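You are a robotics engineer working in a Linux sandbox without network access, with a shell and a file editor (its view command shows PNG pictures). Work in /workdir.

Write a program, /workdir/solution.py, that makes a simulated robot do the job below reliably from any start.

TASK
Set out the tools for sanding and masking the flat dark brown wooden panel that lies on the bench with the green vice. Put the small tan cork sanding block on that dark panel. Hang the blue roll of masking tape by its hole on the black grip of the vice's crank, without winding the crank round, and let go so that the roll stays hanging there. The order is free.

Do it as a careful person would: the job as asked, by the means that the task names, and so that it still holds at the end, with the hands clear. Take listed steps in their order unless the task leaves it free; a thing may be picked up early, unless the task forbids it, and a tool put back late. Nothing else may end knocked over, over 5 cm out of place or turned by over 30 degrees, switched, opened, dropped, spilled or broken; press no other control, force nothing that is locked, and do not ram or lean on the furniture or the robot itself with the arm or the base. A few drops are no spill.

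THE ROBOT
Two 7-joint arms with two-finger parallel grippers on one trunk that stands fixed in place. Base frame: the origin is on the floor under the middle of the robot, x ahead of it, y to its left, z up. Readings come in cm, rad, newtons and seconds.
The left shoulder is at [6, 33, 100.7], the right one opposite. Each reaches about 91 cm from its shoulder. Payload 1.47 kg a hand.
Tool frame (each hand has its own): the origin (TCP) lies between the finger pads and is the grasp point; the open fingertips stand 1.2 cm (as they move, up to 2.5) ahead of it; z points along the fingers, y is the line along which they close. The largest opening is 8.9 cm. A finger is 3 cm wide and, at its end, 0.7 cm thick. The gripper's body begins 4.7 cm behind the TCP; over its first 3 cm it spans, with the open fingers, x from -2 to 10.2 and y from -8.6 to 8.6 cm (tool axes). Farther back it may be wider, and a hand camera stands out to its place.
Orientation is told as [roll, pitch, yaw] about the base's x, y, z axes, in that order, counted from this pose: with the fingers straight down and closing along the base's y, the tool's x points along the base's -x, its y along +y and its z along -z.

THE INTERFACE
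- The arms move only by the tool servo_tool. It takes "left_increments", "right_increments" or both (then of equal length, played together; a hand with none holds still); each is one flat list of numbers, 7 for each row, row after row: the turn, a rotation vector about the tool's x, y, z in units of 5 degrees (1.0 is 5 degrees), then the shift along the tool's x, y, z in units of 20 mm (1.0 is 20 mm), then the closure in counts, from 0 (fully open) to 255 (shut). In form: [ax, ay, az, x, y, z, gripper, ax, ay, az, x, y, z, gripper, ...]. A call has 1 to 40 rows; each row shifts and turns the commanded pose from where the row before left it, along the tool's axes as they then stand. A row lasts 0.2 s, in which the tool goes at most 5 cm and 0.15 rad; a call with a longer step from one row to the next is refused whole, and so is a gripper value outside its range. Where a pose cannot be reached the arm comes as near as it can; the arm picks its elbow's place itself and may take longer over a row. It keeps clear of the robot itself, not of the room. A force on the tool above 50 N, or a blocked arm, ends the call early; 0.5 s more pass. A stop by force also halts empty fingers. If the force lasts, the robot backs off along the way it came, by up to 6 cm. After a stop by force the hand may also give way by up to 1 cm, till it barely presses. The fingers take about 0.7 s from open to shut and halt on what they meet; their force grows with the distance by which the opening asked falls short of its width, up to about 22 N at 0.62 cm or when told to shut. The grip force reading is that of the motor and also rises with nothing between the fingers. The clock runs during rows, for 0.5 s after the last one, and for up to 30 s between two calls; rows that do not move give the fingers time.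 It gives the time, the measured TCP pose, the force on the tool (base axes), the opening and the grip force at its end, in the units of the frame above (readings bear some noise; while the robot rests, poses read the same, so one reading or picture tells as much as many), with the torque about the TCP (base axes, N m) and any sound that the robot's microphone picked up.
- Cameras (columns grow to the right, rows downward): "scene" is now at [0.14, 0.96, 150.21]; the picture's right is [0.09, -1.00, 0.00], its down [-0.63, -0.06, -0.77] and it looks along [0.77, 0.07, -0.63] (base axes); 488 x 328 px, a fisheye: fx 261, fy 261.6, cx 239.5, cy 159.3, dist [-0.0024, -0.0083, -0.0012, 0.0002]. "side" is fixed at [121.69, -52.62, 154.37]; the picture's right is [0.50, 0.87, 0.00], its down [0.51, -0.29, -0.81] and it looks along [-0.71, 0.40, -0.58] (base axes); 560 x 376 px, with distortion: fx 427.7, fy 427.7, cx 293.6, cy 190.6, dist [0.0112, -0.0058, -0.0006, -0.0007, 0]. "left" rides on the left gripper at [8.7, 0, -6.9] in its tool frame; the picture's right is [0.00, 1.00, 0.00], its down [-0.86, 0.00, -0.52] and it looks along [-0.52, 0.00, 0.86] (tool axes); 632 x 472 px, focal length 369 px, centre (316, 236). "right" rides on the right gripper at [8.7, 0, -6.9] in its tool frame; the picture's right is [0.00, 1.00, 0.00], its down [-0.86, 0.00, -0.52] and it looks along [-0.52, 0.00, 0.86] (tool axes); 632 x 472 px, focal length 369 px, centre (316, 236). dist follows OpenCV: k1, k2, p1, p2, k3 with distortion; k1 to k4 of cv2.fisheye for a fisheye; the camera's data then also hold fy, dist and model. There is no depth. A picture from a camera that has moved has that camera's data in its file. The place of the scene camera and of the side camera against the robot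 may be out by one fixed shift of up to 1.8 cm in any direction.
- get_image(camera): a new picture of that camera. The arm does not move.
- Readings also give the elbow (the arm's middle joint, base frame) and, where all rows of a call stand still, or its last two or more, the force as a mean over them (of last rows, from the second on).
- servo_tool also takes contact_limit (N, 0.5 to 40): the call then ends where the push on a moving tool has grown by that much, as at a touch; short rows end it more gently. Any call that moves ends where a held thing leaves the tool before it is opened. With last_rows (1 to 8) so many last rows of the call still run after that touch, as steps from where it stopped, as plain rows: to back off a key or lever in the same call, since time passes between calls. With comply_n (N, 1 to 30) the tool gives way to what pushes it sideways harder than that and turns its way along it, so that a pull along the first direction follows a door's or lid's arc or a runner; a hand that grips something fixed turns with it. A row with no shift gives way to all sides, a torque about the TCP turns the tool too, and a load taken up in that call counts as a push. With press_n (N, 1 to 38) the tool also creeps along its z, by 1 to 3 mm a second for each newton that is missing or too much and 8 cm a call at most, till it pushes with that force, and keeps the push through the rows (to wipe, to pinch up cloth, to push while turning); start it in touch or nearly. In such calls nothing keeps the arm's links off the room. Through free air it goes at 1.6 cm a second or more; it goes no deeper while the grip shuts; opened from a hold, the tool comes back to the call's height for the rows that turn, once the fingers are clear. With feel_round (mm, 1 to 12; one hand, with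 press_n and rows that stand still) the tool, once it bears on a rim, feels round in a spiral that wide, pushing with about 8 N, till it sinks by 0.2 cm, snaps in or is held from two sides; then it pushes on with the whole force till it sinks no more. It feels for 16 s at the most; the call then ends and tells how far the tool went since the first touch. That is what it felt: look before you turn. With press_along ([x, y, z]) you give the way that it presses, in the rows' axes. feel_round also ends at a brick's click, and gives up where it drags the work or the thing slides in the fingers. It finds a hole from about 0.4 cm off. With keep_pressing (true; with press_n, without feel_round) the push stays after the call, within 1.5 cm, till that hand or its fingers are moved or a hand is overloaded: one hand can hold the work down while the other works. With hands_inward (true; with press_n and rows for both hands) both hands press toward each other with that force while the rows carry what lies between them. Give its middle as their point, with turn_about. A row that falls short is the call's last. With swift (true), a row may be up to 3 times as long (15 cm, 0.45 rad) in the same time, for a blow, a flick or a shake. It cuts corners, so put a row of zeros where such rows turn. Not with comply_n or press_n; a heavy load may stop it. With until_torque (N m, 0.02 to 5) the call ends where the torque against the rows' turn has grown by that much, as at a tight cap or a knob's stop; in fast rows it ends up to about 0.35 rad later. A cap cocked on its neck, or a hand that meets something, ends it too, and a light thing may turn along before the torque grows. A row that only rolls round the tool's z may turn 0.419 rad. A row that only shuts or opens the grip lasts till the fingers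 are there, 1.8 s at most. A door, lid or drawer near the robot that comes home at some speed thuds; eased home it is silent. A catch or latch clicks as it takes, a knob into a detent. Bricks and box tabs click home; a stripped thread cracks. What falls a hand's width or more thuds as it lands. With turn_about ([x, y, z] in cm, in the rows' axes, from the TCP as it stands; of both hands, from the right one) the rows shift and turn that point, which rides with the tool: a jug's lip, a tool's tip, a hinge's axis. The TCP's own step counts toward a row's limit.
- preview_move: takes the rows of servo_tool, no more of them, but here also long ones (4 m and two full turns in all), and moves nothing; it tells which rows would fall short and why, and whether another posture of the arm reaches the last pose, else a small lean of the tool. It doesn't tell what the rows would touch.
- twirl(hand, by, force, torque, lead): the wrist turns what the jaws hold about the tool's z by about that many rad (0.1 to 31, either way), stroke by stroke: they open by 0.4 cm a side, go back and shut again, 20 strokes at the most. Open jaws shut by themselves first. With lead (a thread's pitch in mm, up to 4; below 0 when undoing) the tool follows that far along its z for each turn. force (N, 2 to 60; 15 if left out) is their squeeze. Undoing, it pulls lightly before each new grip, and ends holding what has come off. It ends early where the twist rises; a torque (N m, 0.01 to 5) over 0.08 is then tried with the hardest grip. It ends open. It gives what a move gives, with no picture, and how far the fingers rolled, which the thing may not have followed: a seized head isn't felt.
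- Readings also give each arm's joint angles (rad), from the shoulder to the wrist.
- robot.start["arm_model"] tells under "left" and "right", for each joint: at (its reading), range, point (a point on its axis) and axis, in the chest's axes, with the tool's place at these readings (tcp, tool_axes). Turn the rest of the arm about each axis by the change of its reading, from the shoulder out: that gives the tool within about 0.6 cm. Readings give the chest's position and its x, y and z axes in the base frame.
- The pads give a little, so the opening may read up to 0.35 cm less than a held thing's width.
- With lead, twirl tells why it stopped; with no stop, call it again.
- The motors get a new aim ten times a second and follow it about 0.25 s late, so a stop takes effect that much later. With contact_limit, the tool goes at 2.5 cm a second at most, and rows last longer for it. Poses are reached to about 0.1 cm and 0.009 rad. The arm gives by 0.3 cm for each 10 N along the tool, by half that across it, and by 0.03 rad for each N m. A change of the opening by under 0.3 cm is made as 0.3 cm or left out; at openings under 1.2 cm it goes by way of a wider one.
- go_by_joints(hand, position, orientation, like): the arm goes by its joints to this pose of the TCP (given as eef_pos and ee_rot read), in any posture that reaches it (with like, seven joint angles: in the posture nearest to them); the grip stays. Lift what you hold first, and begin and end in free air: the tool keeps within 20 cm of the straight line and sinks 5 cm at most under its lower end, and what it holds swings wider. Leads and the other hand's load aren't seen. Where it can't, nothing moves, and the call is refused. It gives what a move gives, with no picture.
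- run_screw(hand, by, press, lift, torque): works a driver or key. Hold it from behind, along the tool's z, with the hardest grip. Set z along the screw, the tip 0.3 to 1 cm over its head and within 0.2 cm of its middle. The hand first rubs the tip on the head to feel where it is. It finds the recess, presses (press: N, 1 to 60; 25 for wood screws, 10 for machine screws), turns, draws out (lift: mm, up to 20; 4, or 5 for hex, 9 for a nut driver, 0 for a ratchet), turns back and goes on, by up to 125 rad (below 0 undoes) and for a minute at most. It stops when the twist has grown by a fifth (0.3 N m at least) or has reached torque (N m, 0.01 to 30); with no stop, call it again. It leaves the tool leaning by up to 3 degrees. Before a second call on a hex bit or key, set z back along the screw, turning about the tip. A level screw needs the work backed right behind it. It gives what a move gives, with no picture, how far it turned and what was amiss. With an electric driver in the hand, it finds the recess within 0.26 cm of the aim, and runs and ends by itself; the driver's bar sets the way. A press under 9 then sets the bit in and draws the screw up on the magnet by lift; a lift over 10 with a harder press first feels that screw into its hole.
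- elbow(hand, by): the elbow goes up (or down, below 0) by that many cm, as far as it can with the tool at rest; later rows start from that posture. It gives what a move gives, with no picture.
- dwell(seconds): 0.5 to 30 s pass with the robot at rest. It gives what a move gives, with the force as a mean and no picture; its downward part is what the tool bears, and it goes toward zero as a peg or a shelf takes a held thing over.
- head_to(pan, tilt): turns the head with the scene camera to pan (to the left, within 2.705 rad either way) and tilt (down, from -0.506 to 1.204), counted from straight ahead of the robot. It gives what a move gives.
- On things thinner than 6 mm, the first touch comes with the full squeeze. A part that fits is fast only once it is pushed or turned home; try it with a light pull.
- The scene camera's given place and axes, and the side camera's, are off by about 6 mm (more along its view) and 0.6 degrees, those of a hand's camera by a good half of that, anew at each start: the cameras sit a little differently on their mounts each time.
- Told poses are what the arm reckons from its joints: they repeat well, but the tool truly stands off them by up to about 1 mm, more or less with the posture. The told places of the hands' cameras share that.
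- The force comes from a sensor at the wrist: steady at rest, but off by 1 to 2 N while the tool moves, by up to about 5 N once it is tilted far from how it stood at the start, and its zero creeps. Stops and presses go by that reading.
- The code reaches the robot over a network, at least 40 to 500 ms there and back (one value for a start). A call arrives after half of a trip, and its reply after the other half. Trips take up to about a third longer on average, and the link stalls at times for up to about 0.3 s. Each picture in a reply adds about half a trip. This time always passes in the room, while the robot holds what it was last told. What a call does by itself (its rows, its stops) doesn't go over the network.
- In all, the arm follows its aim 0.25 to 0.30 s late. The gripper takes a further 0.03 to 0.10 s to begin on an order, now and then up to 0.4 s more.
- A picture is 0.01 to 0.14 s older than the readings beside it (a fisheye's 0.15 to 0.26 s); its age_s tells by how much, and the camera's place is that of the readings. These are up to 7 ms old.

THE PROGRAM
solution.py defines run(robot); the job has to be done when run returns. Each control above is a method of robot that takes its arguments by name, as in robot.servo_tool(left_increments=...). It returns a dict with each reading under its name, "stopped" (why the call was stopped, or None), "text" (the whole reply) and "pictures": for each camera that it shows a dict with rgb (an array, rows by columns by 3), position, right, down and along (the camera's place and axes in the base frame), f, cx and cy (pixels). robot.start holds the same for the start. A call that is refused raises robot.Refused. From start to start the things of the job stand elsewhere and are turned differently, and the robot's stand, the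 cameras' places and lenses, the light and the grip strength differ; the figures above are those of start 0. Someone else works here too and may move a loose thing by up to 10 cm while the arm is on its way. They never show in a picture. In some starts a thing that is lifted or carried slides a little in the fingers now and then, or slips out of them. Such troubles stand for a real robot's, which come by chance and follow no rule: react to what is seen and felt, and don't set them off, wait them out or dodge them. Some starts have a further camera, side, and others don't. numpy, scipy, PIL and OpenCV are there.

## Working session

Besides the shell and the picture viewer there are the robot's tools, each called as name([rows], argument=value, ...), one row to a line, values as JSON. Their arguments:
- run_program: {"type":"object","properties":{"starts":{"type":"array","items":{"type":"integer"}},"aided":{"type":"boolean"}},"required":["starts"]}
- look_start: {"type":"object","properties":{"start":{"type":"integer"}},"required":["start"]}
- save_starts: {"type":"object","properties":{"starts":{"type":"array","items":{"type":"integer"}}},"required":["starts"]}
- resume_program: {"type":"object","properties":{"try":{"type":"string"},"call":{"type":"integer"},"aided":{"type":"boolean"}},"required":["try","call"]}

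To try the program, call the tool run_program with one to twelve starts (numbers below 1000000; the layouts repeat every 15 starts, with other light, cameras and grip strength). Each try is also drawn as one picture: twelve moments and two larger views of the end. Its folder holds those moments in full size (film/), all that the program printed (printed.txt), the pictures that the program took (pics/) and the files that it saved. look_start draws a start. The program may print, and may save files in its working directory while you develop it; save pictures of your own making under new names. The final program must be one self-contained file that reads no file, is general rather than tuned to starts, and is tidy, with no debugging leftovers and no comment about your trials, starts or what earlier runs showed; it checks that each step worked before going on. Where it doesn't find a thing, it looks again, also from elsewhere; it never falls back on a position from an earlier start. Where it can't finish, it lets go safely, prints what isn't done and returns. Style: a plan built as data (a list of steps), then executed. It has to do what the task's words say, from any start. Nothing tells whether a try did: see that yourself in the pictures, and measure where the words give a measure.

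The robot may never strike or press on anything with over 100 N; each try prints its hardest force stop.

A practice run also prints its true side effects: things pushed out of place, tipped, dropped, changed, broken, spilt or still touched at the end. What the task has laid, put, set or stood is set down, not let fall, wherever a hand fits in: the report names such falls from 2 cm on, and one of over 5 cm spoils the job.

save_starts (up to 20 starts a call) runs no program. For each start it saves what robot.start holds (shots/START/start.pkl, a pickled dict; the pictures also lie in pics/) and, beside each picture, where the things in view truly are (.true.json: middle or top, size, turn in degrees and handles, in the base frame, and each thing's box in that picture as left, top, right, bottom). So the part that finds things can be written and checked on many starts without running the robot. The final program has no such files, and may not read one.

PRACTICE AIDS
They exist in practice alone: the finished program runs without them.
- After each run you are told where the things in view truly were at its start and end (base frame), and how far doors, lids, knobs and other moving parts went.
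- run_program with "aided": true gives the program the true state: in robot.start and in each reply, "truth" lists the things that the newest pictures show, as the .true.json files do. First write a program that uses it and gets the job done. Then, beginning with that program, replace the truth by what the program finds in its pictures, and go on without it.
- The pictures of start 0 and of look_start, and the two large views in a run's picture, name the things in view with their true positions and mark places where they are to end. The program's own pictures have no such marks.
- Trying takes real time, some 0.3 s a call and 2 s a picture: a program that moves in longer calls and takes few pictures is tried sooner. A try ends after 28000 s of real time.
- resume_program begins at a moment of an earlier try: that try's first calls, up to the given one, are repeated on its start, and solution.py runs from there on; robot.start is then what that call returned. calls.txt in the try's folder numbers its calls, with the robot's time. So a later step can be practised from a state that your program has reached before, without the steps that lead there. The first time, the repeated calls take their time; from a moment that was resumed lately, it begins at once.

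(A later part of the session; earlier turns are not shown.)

run_program(starts=[1029,1030,1031,1032,1033,1034,1035,1036,1037,1038,1039,1040])

```text
start 1029: the program ran to its end; ended at 137 s after 77 calls; force stops 0; side effects: none; picture: runs/039_start1029/film.png
truly, at the start (base frame, cm): cork sanding block middle [82.7, -7.0, 89.7], turned 106.0 degrees; walnut top panel middle [82.5, -28.0, 88.9], turned -90.0 degrees; masking tape middle [65.7, 6.5, 89.2], turned 142.0 degrees; bench vice crank middle [44.9, 20.0, 97.3], turned to 0.0 degrees (shut 0.0, open 2400.0); bench vice jaw middle [52.8, 20.0, 95.4], slid to 0.0 (shut 0.0, open 6.0); wooden dowel middle [58.0, -23.3, 88.7], turned -90.0 degrees; parts bin middle [62.0, -24.0, 91.6], turned -90.0 degrees; wooden dowel middle [61.5, -24.4, 88.7], turned -90.0 degrees; brass spike middle [58.0, -34.4, 89.5], turned -90.0 degrees; wooden dowel middle [65.0, -24.6, 88.7], turned -90.0 degrees; brass spike middle [61.5, -34.5, 89.5], turned -90.0 degrees; parts bin middle [62.0, -34.5, 91.6], turned -90.0 degrees; brass spike middle [65.0, -34.3, 89.5], turned -90.0 degrees; rubber foot middle [58.0, -45.0, 88.8], turned -90.0 degrees
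truly, at the end (base frame, cm): cork sanding block middle [82.4, -27.8, 91.5], turned 89.0 degrees; walnut top panel middle [82.5, -28.0, 88.9], turned -90.0 degrees; masking tape middle [42.7, 19.9, 97.3], turned 90.0 degrees; first woofer screw middle [68.3, -64.4, 104.3], slid to 0.0 (shut 0.0, open 1.4); bench vice crank middle [44.9, 20.0, 97.3], turned to 0.0 degrees (shut 0.0, open 2400.0)
truly, parts that move: bench vice crank turns from 0 (shut) to 2400 (open) degrees: 0 at the start, 0 to 0 on the way, 0 at the end; bench vice jaw slides from 0 (shut) to 60 (open) mm: 0 at the start, 0 to 0 on the way, 0 at the end; fourth woofer screw slides from 0 (shut) to 14 (open) mm: 0 at the start, 0 to 0 on the way, 0 at the end; first woofer screw slides from 0 (shut) to 14 (open) mm: 0 at the start, 0 to 0 on the way, 0 at the end
While trying to hang the roll of tape on the crank's grip: the roll has moved
Done: get ready and find the vice
Done: put the cork block on the dark panel
Done: hang the roll of tape on the crank's grip
Done: take the hands clear

start 1030: the program ran to its end; ended at 111 s after 67 calls; force stops 0; side effects: none; picture: runs/039_start1030/film.png
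truly, at the start (base frame, cm): cork sanding block middle [93.1, -12.4, 89.7], turned 98.0 degrees; walnut top panel middle [77.1, -33.6, 88.9], turned 99.0 degrees; masking tape middle [68.8, -9.4, 89.2], turned -133.0 degrees; bench vice crank middle [44.9, 15.0, 97.3], turned to 0.0 degrees (shut 0.0, open 2400.0); bench vice jaw middle [52.8, 15.0, 95.4], slid to 0.0 (shut 0.0, open 6.0); wooden dowel middle [53.5, -23.7, 88.7], turned -90.0 degrees; parts bin middle [57.5, -24.4, 91.6], turned -90.0 degrees; wooden dowel middle [57.0, -24.8, 88.7], turned -90.0 degrees; brass spike middle [53.5, -34.8, 89.5], turned -90.0 degrees; wooden dowel middle [60.5, -25.0, 88.7], turned -90.0 degrees; parts bin middle [57.5, -34.9, 91.6], turned -90.0 degrees; brass spike middle [57.0, -34.9, 89.5], turned -90.0 degrees; brass spike middle [60.5, -34.7, 89.5], turned -90.0 degrees; rubber foot middle [53.5, -45.4, 88.8], turned -90.0 degrees
truly, at the end (base frame, cm): cork sanding block middle [78.5, -33.3, 91.5], turned 24.0 degrees; walnut top panel middle [77.1, -33.6, 88.9], turned 99.0 degrees; masking tape middle [42.6, 15.0, 97.2], turned -90.0 degrees; rubber foot middle [53.5, -45.4, 88.8], turned -90.0 degrees; parts bin middle [57.5, -45.4, 91.6], turned -90.0 degrees; rubber foot middle [57.0, -46.0, 88.8], turned -90.0 degrees
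truly, parts that move: bench vice crank turns from 0 (shut) to 2400 (open) degrees: 0 at the start, 0 to 0 on the way, 0 at the end; bench vice jaw slides from 0 (shut) to 60 (open) mm: 0 at the start, 0 to 0 on the way, 0 at the end
Done: get ready and find the vice
Done: put the cork block on the dark panel
Done: hang the roll of tape on the crank's grip
Done: take the hands clear

start 1031: the program ran to its end; ended at 116 s after 67 calls; force stops 0; side effects: none; picture: runs/039_start1031/film.png
truly, at the start (base frame, cm): cork sanding block middle [82.1, -0.5, 89.7], turned -70.0 degrees; walnut top panel middle [84.7, -20.2, 88.9], turned -89.0 degrees; masking tape middle [65.3, -2.9, 89.2], turned 115.0 degrees; bench vice crank middle [49.9, 20.0, 97.3], turned to 0.0 degrees (shut 0.0, open 2400.0); bench vice jaw middle [57.8, 20.0, 95.4], slid to 0.0 (shut 0.0, open 6.0); wooden dowel middle [58.5, -18.5, 88.7], turned -90.0 degrees; parts bin middle [62.5, -19.2, 91.6], turned -90.0 degrees; brass spike middle [58.5, -29.6, 89.5], turned -90.0 degrees; wooden dowel middle [62.0, -19.6, 88.7], turned -90.0 degrees; brass spike middle [62.0, -29.7, 89.5], turned -90.0 degrees; parts bin middle [62.5, -29.7, 91.6], turned -90.0 degrees; wooden dowel middle [65.5, -19.8, 88.7], turned -90.0 degrees; brass spike middle [65.5, -29.5, 89.5], turned -90.0 degrees; rubber foot middle [58.5, -40.2, 88.8], turned -90.0 degrees; parts bin middle [62.5, -40.2, 91.6], turned -90.0 degrees
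truly, at the end (base frame, cm): cork sanding block middle [84.1, -20.1, 91.5], turned -90.0 degrees; walnut top panel middle [84.7, -20.2, 88.9], turned -89.0 degrees; masking tape middle [47.6, 20.0, 97.3], turned 90.0 degrees
truly, parts that move: bench vice crank turns from 0 (shut) to 2400 (open) degrees: 0 at the start, 0 to 0 on the way, 0 at the end; bench vice jaw slides from 0 (shut) to 60 (open) mm: 0 at the start, 0 to 0 on the way, 0 at the end
Done: get ready and find the vice
Done: put the cork block on the dark panel
Done: hang the roll of tape on the crank's grip
Done: take the hands clear

start 1032: the program ran to its end; ended at 106 s after 66 calls; force stops 0; side effects: none; picture: runs/039_start1032/film.png
truly, at the start (base frame, cm): cork sanding block middle [74.7, 4.2, 89.7], turned 97.0 degrees; walnut top panel middle [77.0, -19.1, 88.9], turned -105.0 degrees; masking tape middle [56.1, 6.7, 89.2], turned -95.0 degrees; bench vice crank middle [44.9, 20.0, 97.3], turned to 0.0 degrees (shut 0.0, open 2400.0); wooden dowel middle [53.5, -16.2, 88.7], turned -90.0 degrees; bench vice jaw middle [52.8, 20.0, 95.4], slid to 0.0 (shut 0.0, open 6.0); parts bin middle [57.5, -16.9, 91.6], turned -90.0 degrees; wooden dowel middle [57.0, -17.3, 88.7], turned -90.0 degrees; brass spike middle [53.5, -27.3, 89.5], turned -90.0 degrees; parts bin middle [57.5, -27.4, 91.6], turned -90.0 degrees; brass spike middle [57.0, -27.4, 89.5], turned -90.0 degrees; wooden dowel middle [60.5, -17.5, 88.7], turned -90.0 degrees; brass spike middle [60.5, -27.2, 89.5], turned -90.0 degrees; rubber foot middle [53.5, -37.9, 88.8], turned -90.0 degrees; parts bin middle [57.5, -37.9, 91.6], turned -90.0 degrees; rubber foot middle [57.0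, -38.5, 88.8], turned -90.0 degrees
truly, at the end (base frame, cm): cork sanding block middle [76.7, -19.1, 91.5], turned 76.0 degrees; walnut top panel middle [77.0, -19.1, 88.9], turned -105.0 degrees; masking tape middle [42.4, 20.0, 97.3], turned -91.0 degrees; rubber foot middle [53.5, -37.9, 88.8], turned -90.0 degrees; bench vice crank middle [44.9, 20.0, 97.3], turned to 0.0 degrees (shut 0.0, open 2400.0)
truly, parts that move: bench vice crank turns from 0 (shut) to 2400 (open) degrees: 0 at the start, 0 to 0 on the way, 0 at the end; bench vice jaw slides from 0 (shut) to 60 (open) mm: 0 at the start, 0 to 0 on the way, 0 at the end
Done: get ready and find the vice
Done: put the cork block on the dark panel
Done: hang the roll of tape on the crank's grip
Done: take the hands clear

start 1033: the program ran to its end; ended at 123 s after 83 calls; force stops 0; side effects: none; picture: runs/039_start1033/film.png
truly, at the start (base frame, cm): cork sanding block middle [90.0, -7.4, 89.7], turned -86.0 degrees; walnut top panel middle [84.3, -30.4, 88.9], turned 74.0 degrees; masking tape middle [67.0, -1.1, 89.2], turned 4.0 degrees; bench vice crank middle [49.9, 15.0, 97.3], turned to 0.0 degrees (shut 0.0, open 2400.0); bench vice jaw middle [57.8, 15.0, 95.4], slid to 0.0 (shut 0.0, open 6.0); wooden dowel middle [58.5, -20.0, 88.7], turned -90.0 degrees; parts bin middle [62.5, -20.7, 91.6], turned -90.0 degrees; wooden dowel middle [62.0, -21.1, 88.7], turned -90.0 degrees; brass spike middle [58.5, -31.1, 89.5], turned -90.0 degrees; brass spike middle [62.0, -31.2, 89.5], turned -90.0 degrees; wooden dowel middle [65.5, -21.3, 88.7], turned -90.0 degrees; parts bin middle [62.5, -31.2, 91.6], turned -90.0 degrees; brass spike middle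 [65.5, -31.0, 89.5], turned -90.0 degrees; rubber foot middle [58.5, -41.7, 88.8], turned -90.0 degrees; parts bin middle [62.5, -41.7, 91.6], turned -90.0 degrees; rubber foot middle [62.0, -42.3, 88.8], turned -90.0 degrees
truly, at the end (base frame, cm): cork sanding block middle [84.1, -30.5, 91.5], turned -46.0 degrees; walnut top panel middle [84.3, -30.4, 88.9], turned 74.0 degrees; masking tape middle [47.7, 15.0, 97.3], turned -91.0 degrees
truly, parts that move: bench vice crank turns from 0 (shut) to 2400 (open) degrees: 0 at the start, 0 to 0 on the way, 0 at the end; bench vice jaw slides from 0 (shut) to 60 (open) mm: 0 at the start, 0 to 0 on the way, 0 at the end; first woofer screw slides from 0 (shut) to 14 (open) mm: 0 at the start, 0 to 0 on the way, 0 at the end
While trying to hang the roll of tape on the crank's grip: stopped in row 5 (right hand): the held thing left the tool; the commanded pose is now the measured one
Done: get ready and find the vice
Done: put the cork block on the dark panel
Done: hang the roll of tape on the crank's grip
Done: take the hands clear

start 1034: the program ran to its end; ended at 153 s after 90 calls; force stops 0; side effects: none; picture: runs/039_start1034/film.png
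truly, at the start (base frame, cm): cork sanding block middle [53.3, -65.6, 89.7], turned -35.0 degrees; walnut top panel middle [33.8, -84.7, 88.9], turned -153.0 degrees; masking tape middle [44.2, -47.9, 89.2], turned 69.0 degrees; parts bin middle [25.2, -63.2, 91.6], turned -135.0 degrees; bench vice crank middle [49.4, -21.1, 97.3], turned to 0.0 degrees (shut 0.0, open 2400.0); bench vice jaw middle [55.0, -26.7, 95.4], slid to 0.0 (shut 0.0, open 6.0); parts bin middle [17.7, -70.6, 91.6], turned -135.0 degrees; wax tin middle [71.5, -58.6, 89.6], turned 45.0 degrees; parts bin middle [10.3, -78.1, 91.6], turned -135.0 degrees; glue pot middle [68.7, -75.6, 89.6], turned 45.0 degrees
truly, at the end (base frame, cm): cork sanding block middle [33.6, -84.7, 91.5], turned -153.0 degrees; walnut top panel middle [33.8, -84.7, 88.9], turned -153.0 degrees; masking tape middle [47.7, -19.4, 97.3], turned 44.0 degrees; parts bin middle [25.2, -63.2, 91.6], turned -135.0 degrees; wooden dowel middle [22.9, -59.9, 88.7], turned -135.0 degrees; wooden dowel middle [24.6, -63.1, 88.7], turned -135.0 degrees; wooden dowel middle [26.9, -65.7, 88.7], turned -135.0 degrees; bench vice jaw middle [55.0, -26.7, 95.4], slid to 0.0 (shut 0.0, open 6.0)
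truly, parts that move: bench vice crank turns from 0 (shut) to 2400 (open) degrees: 0 at the start, 0 to 0 on the way, 0 at the end; bench vice jaw slides from 0 (shut) to 60 (open) mm: 0 at the start, 0 to 0 on the way, 0 at the end
While trying to put the cork block on the dark panel: stopped in row 23 (right hand): the held thing left the tool; the commanded pose is now the measured one
Done: get ready and find the vice
Done: put the cork block on the dark panel
Done: hang the roll of tape on the crank's grip
Done: take the hands clear

start 1035: the program ran to its end; ended at 129 s after 67 calls; force stops 0; side effects: none; picture: runs/039_start1035/film.png
truly, at the start (base frame, cm): cork sanding block middle [56.5, -15.2, 89.7], turned 141.0 degrees; walnut top panel middle [78.0, -39.1, 88.9], turned -90.0 degrees; masking tape middle [70.0, 0.6, 89.2], turned -54.0 degrees; bench vice crank middle [44.9, 15.0, 97.3], turned to 0.0 degrees (shut 0.0, open 2400.0); bench vice jaw middle [52.8, 15.0, 95.4], slid to 0.0 (shut 0.0, open 6.0); wooden dowel middle [53.5, -34.4, 88.7], turned -90.0 degrees; parts bin middle [57.5, -35.1, 91.6], turned -90.0 degrees; wooden dowel middle [57.0, -35.5, 88.7], turned -90.0 degrees; wooden dowel middle [60.5, -35.7, 88.7], turned -90.0 degrees; brass spike middle [53.5, -45.5, 89.5], turned -90.0 degrees; brass spike middle [57.0, -45.6, 89.5], turned -90.0 degrees; parts bin middle [57.5, -45.6, 91.6], turned -90.0 degrees
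truly, at the end (base frame, cm): cork sanding block middle [78.0, -39.1, 91.5], turned 91.0 degrees; walnut top panel middle [78.0, -39.1, 88.9], turned -90.0 degrees; masking tape middle [42.7, 15.0, 97.3], turned -90.0 degrees; rubber foot middle [53.5, -56.1, 88.8], turned -90.0 degrees; brass spike middle [53.5, -45.5, 89.5], turned -90.0 degrees; first woofer screw middle [68.3, -69.4, 104.3], slid to 0.0 (shut 0.0, open 1.4); parts bin middle [57.5, -56.1, 91.6], turned -90.0 degrees; parts bin middle [57.5, -45.6, 91.6], turned -90.0 degrees; brass spike middle [57.0, -45.6, 89.5], turned -90.0 degrees; rubber foot middle [57.0, -56.7, 88.8], turned -90.0 degrees
truly, parts that move: bench vice crank turns from 0 (shut) to 2400 (open) degrees: 0 at the start, 0 to 0 on the way, 0 at the end; bench vice jaw slides from 0 (shut) to 60 (open) mm: 0 at the start, 0 to 0 on the way, 0 at the end; first woofer screw slides from 0 (shut) to 14 (open) mm: 0 at the start, 0 to 0 on the way, 0 at the end; fourth woofer screw slides from 0 (shut) to 14 (open) mm: 0 at the start, 0 to 0 on the way, 0 at the end; second woofer screw slides from 0 (shut) to 14 (open) mm: 0 at the start, 0 to 0 on the way, 0 at the end
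Done: get ready and find the vice
Done: put the cork block on the dark panel
Done: hang the roll of tape on the crank's grip
Done: take the hands clear

start 1036: the program ran to its end; ended at 118 s after 78 calls; force stops 0; side effects: none; picture: runs/039_start1036/film.png
truly, at the start (base frame, cm): cork sanding block middle [79.8, -7.1, 89.7], turned -121.0 degrees; walnut top panel middle [77.4, -30.4, 88.9], turned 76.0 degrees; masking tape middle [59.7, -7.9, 89.2], turned 103.0 degrees; bench vice crank middle [44.9, 20.0, 97.3], turned to 0.0 degrees (shut 0.0, open 2400.0); bench vice jaw middle [52.8, 20.0, 95.4], slid to 0.0 (shut 0.0, open 6.0); wooden dowel middle [53.5, -26.6, 88.7], turned -90.0 degrees; parts bin middle [57.5, -27.3, 91.6], turned -90.0 degrees; wooden dowel middle [57.0, -27.7, 88.7], turned -90.0 degrees; brass spike middle [53.5, -37.7, 89.5], turned -90.0 degrees; wooden dowel middle [60.5, -27.9, 88.7], turned -90.0 degrees; parts bin middle [57.5, -37.8, 91.6], turned -90.0 degrees; rubber foot middle [53.5, -48.3, 88.8], turned -90.0 degrees; parts bin middle [57.5, -48.3, 91.6], turned -90.0 degrees; rubber foot middle [57.0, -48.9, 88.8], turned -90.0 degrees
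truly, at the end (base frame, cm): cork sanding block middle [77.2, -30.3, 91.5], turned -103.0 degrees; walnut top panel middle [77.4, -30.4, 88.9], turned 76.0 degrees; masking tape middle [42.7, 20.0, 97.2], turned 90.0 degrees; first woofer screw middle [68.3, -64.4, 104.3], slid to 0.0 (shut 0.0, open 1.4); rubber foot middle [53.5, -48.3, 88.8], turned -90.0 degrees; parts bin middle [57.5, -48.3, 91.6], turned -90.0 degrees; rubber foot middle [57.0, -48.9, 88.8], turned -90.0 degrees; brass spike middle [53.5, -37.7, 89.5], turned -90.0 degrees; bench vice crank middle [44.9, 20.0, 97.3], turned to 0.0 degrees (shut 0.0, open 2400.0)
truly, parts that move: bench vice crank turns from 0 (shut) to 2400 (open) degrees: 0 at the start, 0 to 0 on the way, 0 at the end; bench vice jaw slides from 0 (shut) to 60 (open) mm: 0 at the start, 0 to 0 on the way, 0 at the end; first woofer screw slides from 0 (shut) to 14 (open) mm: 0 at the start, 0 to 0 on the way, 0 at the end
While trying to put the cork block on the dark panel: the block is no longer there
Done: get ready and find the vice
Done: put the cork block on the dark panel
Done: hang the roll of tape on the crank's grip
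Done: take the hands clear

start 1037: the program ran to its end; ended at 103 s after 67 calls; force stops 0; side effects: none; picture: runs/039_start1037/film.png
truly, at the start (base frame, cm): cork sanding block middle [87.4, -14.3, 89.7], turned -67.0 degrees; walnut top panel middle [80.2, -37.7, 88.9], turned 87.0 degrees; masking tape middle [65.8, -13.9, 89.2], turned 20.0 degrees; bench vice crank middle [49.9, 10.0, 97.3], turned to 0.0 degrees (shut 0.0, open 2400.0); bench vice jaw middle [57.8, 10.0, 95.4], slid to 0.0 (shut 0.0, open 6.0); wooden dowel middle [58.5, -38.6, 88.7], turned -90.0 degrees; parts bin middle [62.5, -39.3, 91.6], turned -90.0 degrees; wooden dowel middle [62.0, -39.7, 88.7], turned -90.0 degrees; brass spike middle [58.5, -49.7, 89.5], turned -90.0 degrees; wooden dowel middle [65.5, -39.9, 88.7], turned -90.0 degrees; brass spike middle [62.0, -49.8, 89.5], turned -90.0 degrees; parts bin middle [62.5, -49.8, 91.6], turned -90.0 degrees; rubber foot middle [58.5, -60.3, 88.8], turned -90.0 degrees
truly, at the end (base frame, cm): cork sanding block middle [79.8, -37.9, 91.5], turned -137.0 degrees; walnut top panel middle [80.2, -37.7, 88.9], turned 87.0 degrees; masking tape middle [47.5, 10.0, 97.3], turned 89.0 degrees; brass spike middle [58.5, -49.7, 89.5], turned -90.0 degrees
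truly, parts that move: bench vice crank turns from 0 (shut) to 2400 (open) degrees: 0 at the start, 0 to 0 on the way, 0 at the end; bench vice jaw slides from 0 (shut) to 60 (open) mm: 0 at the start, 0 to 0 on the way, 0 at the end
Done: get ready and find the vice
Done: put the cork block on the dark panel
Done: hang the roll of tape on the crank's grip
Done: take the hands clear

start 1038: the program ran to its end; ended at 152 s after 104 calls; force stops 0; side effects: none; picture: runs/039_start1038/film.png
truly, at the start (base frame, cm): cork sanding block middle [84.7, -14.6, 89.7], turned -124.0 degrees; walnut top panel middle [86.4, -44.7, 88.9], turned 93.0 degrees; masking tape middle [68.2, 2.0, 89.2], turned 87.0 degrees; bench vice crank middle [49.9, 15.0, 97.3], turned to 0.0 degrees (shut 0.0, open 2400.0); bench vice jaw middle [57.8, 15.0, 95.4], slid to 0.0 (shut 0.0, open 6.0); wooden dowel middle [58.5, -31.2, 88.7], turned -90.0 degrees; parts bin middle [62.5, -31.9, 91.6], turned -90.0 degrees; wooden dowel middle [62.0, -32.3, 88.7], turned -90.0 degrees; brass spike middle [58.5, -42.3, 89.5], turned -90.0 degrees
truly, at the end (base frame, cm): cork sanding block middle [86.4, -44.8, 91.5], turned -87.0 degrees; walnut top panel middle [86.4, -44.7, 88.9], turned 93.0 degrees; masking tape middle [47.8, 15.0, 97.3], turned 89.0 degrees; rubber foot middle [58.5, -52.9, 88.8], turned -90.0 degrees
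truly, parts that move: bench vice crank turns from 0 (shut) to 2400 (open) degrees: 0 at the start, 0 to 0 on the way, 0 at the end; bench vice jaw slides from 0 (shut) to 60 (open) mm: 0 at the start, 0 to 0 on the way, 0 at the end; first woofer screw slides from 0 (shut) to 14 (open) mm: 0 at the start, 0 to 0 on the way, 0 at the end; fourth woofer screw slides from 0 (shut) to 14 (open) mm: 0 at the start, 0 to 0 on the way, 0 at the end; second woofer screw slides from 0 (shut) to 14 (open) mm: 0 at the start, 0 to 0 on the way, 0 at the end
While trying to put the cork block on the dark panel: stopped in row 8 (right hand): the held thing left the tool; the commanded pose is now the measured one
While trying to put the cork block on the dark panel: stopped in row 12 (right hand): the held thing left the tool; the commanded pose is now the measured one
Done: get ready and find the vice
Done: put the cork block on the dark panel
Done: hang the roll of tape on the crank's grip
Done: take the hands clear

start 1039: the program ran to its end; ended at 138 s after 77 calls; force stops 0; side effects: none; picture: runs/039_start1039/film.png
truly, at the start (base frame, cm): cork sanding block middle [65.8, -61.2, 89.7], turned 4.0 degrees; walnut top panel middle [32.5, -84.7, 88.9], turned -124.0 degrees; masking tape middle [52.2, -44.3, 89.2], turned -55.0 degrees; bench vice crank middle [49.4, -21.1, 97.3], turned to 0.0 degrees (shut 0.0, open 2400.0); parts bin middle [15.1, -73.3, 91.6], turned -135.0 degrees; parts bin middle [22.6, -65.8, 91.6], turned -135.0 degrees; rubber foot middle [17.8, -74.9, 88.8], turned -135.0 degrees; rubber foot middle [14.4, -73.3, 88.8], turned -135.0 degrees; brass spike middle [22.2, -65.5, 89.5], turned -135.0 degrees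; brass spike middle [24.8, -67.8, 89.5], turned -135.0 degrees; rubber foot middle [12.3, -70.4, 88.8], turned -135.0 degrees; brass spike middle [19.8, -62.9, 89.5], turned -135.0 degrees; parts bin middle [30.0, -58.4, 91.6], turned -135.0 degrees; wooden dowel middle [31.7, -60.9, 88.7], turned -135.0 degrees; wooden dowel middle [29.4, -58.3, 88.7], turned -135.0 degrees; bench vice jaw middle [55.0, -26.7, 95.4], slid to 0.0 (shut 0.0, open 6.0)
truly, at the end (base frame, cm): cork sanding block middle [32.6, -84.9, 91.5], turned 12.0 degrees; walnut top panel middle [32.5, -84.7, 88.9], turned -124.0 degrees; masking tape middle [47.8, -19.6, 97.2], turned -137.0 degrees; parts bin middle [30.0, -58.4, 91.6], turned -135.0 degrees; wooden dowel middle [27.7, -55.1, 88.7], turned -135.0 degrees; wooden dowel middle [29.4, -58.3, 88.7], turned -135.0 degrees; wooden dowel middle [31.7, -60.9, 88.7], turned -135.0 degrees; parts bin middle [22.6, -65.8, 91.6], turned -135.0 degrees; brass spike middle [24.8, -67.8, 89.5], turned -135.0 degrees; brass spike middle [22.2, -65.5, 89.5], turned -135.0 degrees; brass spike middle [19.8, -62.9, 89.5], turned -135.0 degrees
truly, parts that move: bench vice crank turns from 0 (shut) to 2400 (open) degrees: 0 at the start, 0 to 0 on the way, 0 at the end; bench vice jaw slides from 0 (shut) to 60 (open) mm: 0 at the start, 0 to 0 on the way, 0 at the end
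While trying to hang the roll of tape on the crank's grip: the roll is no longer there
Done: get ready and find the vice
Done: put the cork block on the dark panel
Done: hang the roll of tape on the crank's grip
Done: take the hands clear

start 1040: the program ran to its end; ended at 118 s after 67 calls; force stops 0; side effects: none; picture: runs/039_start1040/film.png
truly, at the start (base frame, cm): cork sanding block middle [82.1, 2.7, 89.7], turned 79.0 degrees; walnut top panel middle [78.7, -16.8, 88.9], turned 96.0 degrees; masking tape middle [59.2, -3.6, 89.2], turned 62.0 degrees; bench vice crank middle [44.9, 20.0, 97.3], turned to 0.0 degrees (shut 0.0, open 2400.0); bench vice jaw middle [52.8, 20.0, 95.4], slid to 0.0 (shut 0.0, open 6.0); wooden dowel middle [53.5, -17.5, 88.7], turned -90.0 degrees; parts bin middle [57.5, -18.2, 91.6], turned -90.0 degrees; wooden dowel middle [57.0, -18.6, 88.7], turned -90.0 degrees; brass spike middle [53.5, -28.6, 89.5], turned -90.0 degrees; wooden dowel middle [60.5, -18.8, 88.7], turned -90.0 degrees; parts bin middle [57.5, -28.7, 91.6], turned -90.0 degrees; brass spike middle [57.0, -28.7, 89.5], turned -90.0 degrees; brass spike middle [60.5, -28.5, 89.5], turned -90.0 degrees; rubber foot middle [53.5, -39.2, 88.8], turned -90.0 degrees; parts bin middle [57.5, -39.2, 91.6], turned -90.0 degrees; rubber foot middle [57.0, -39.8, 88.8], turned -90.0 degrees
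truly, at the end (base frame, cm): cork sanding block middle [78.4, -16.8, 91.5], turned 141.0 degrees; walnut top panel middle [78.7, -16.8, 88.9], turned 96.0 degrees; masking tape middle [42.5, 20.0, 97.2], turned 94.0 degrees; rubber foot middle [53.5, -39.2, 88.8], turned -90.0 degrees; bench vice crank middle [44.9, 20.0, 97.3], turned to 0.0 degrees (shut 0.0, open 2400.0)
truly, parts that move: bench vice crank turns from 0 (shut) to 2400 (open) degrees: 0 at the start, 0 to 0 on the way, 0 at the end; bench vice jaw slides from 0 (shut) to 60 (open) mm: 0 at the start, 0 to 0 on the way, 0 at the end
Done: get ready and find the vice
Done: put the cork block on the dark panel
Done: hang the roll of tape on the crank's grip
Done: take the hands clear
```

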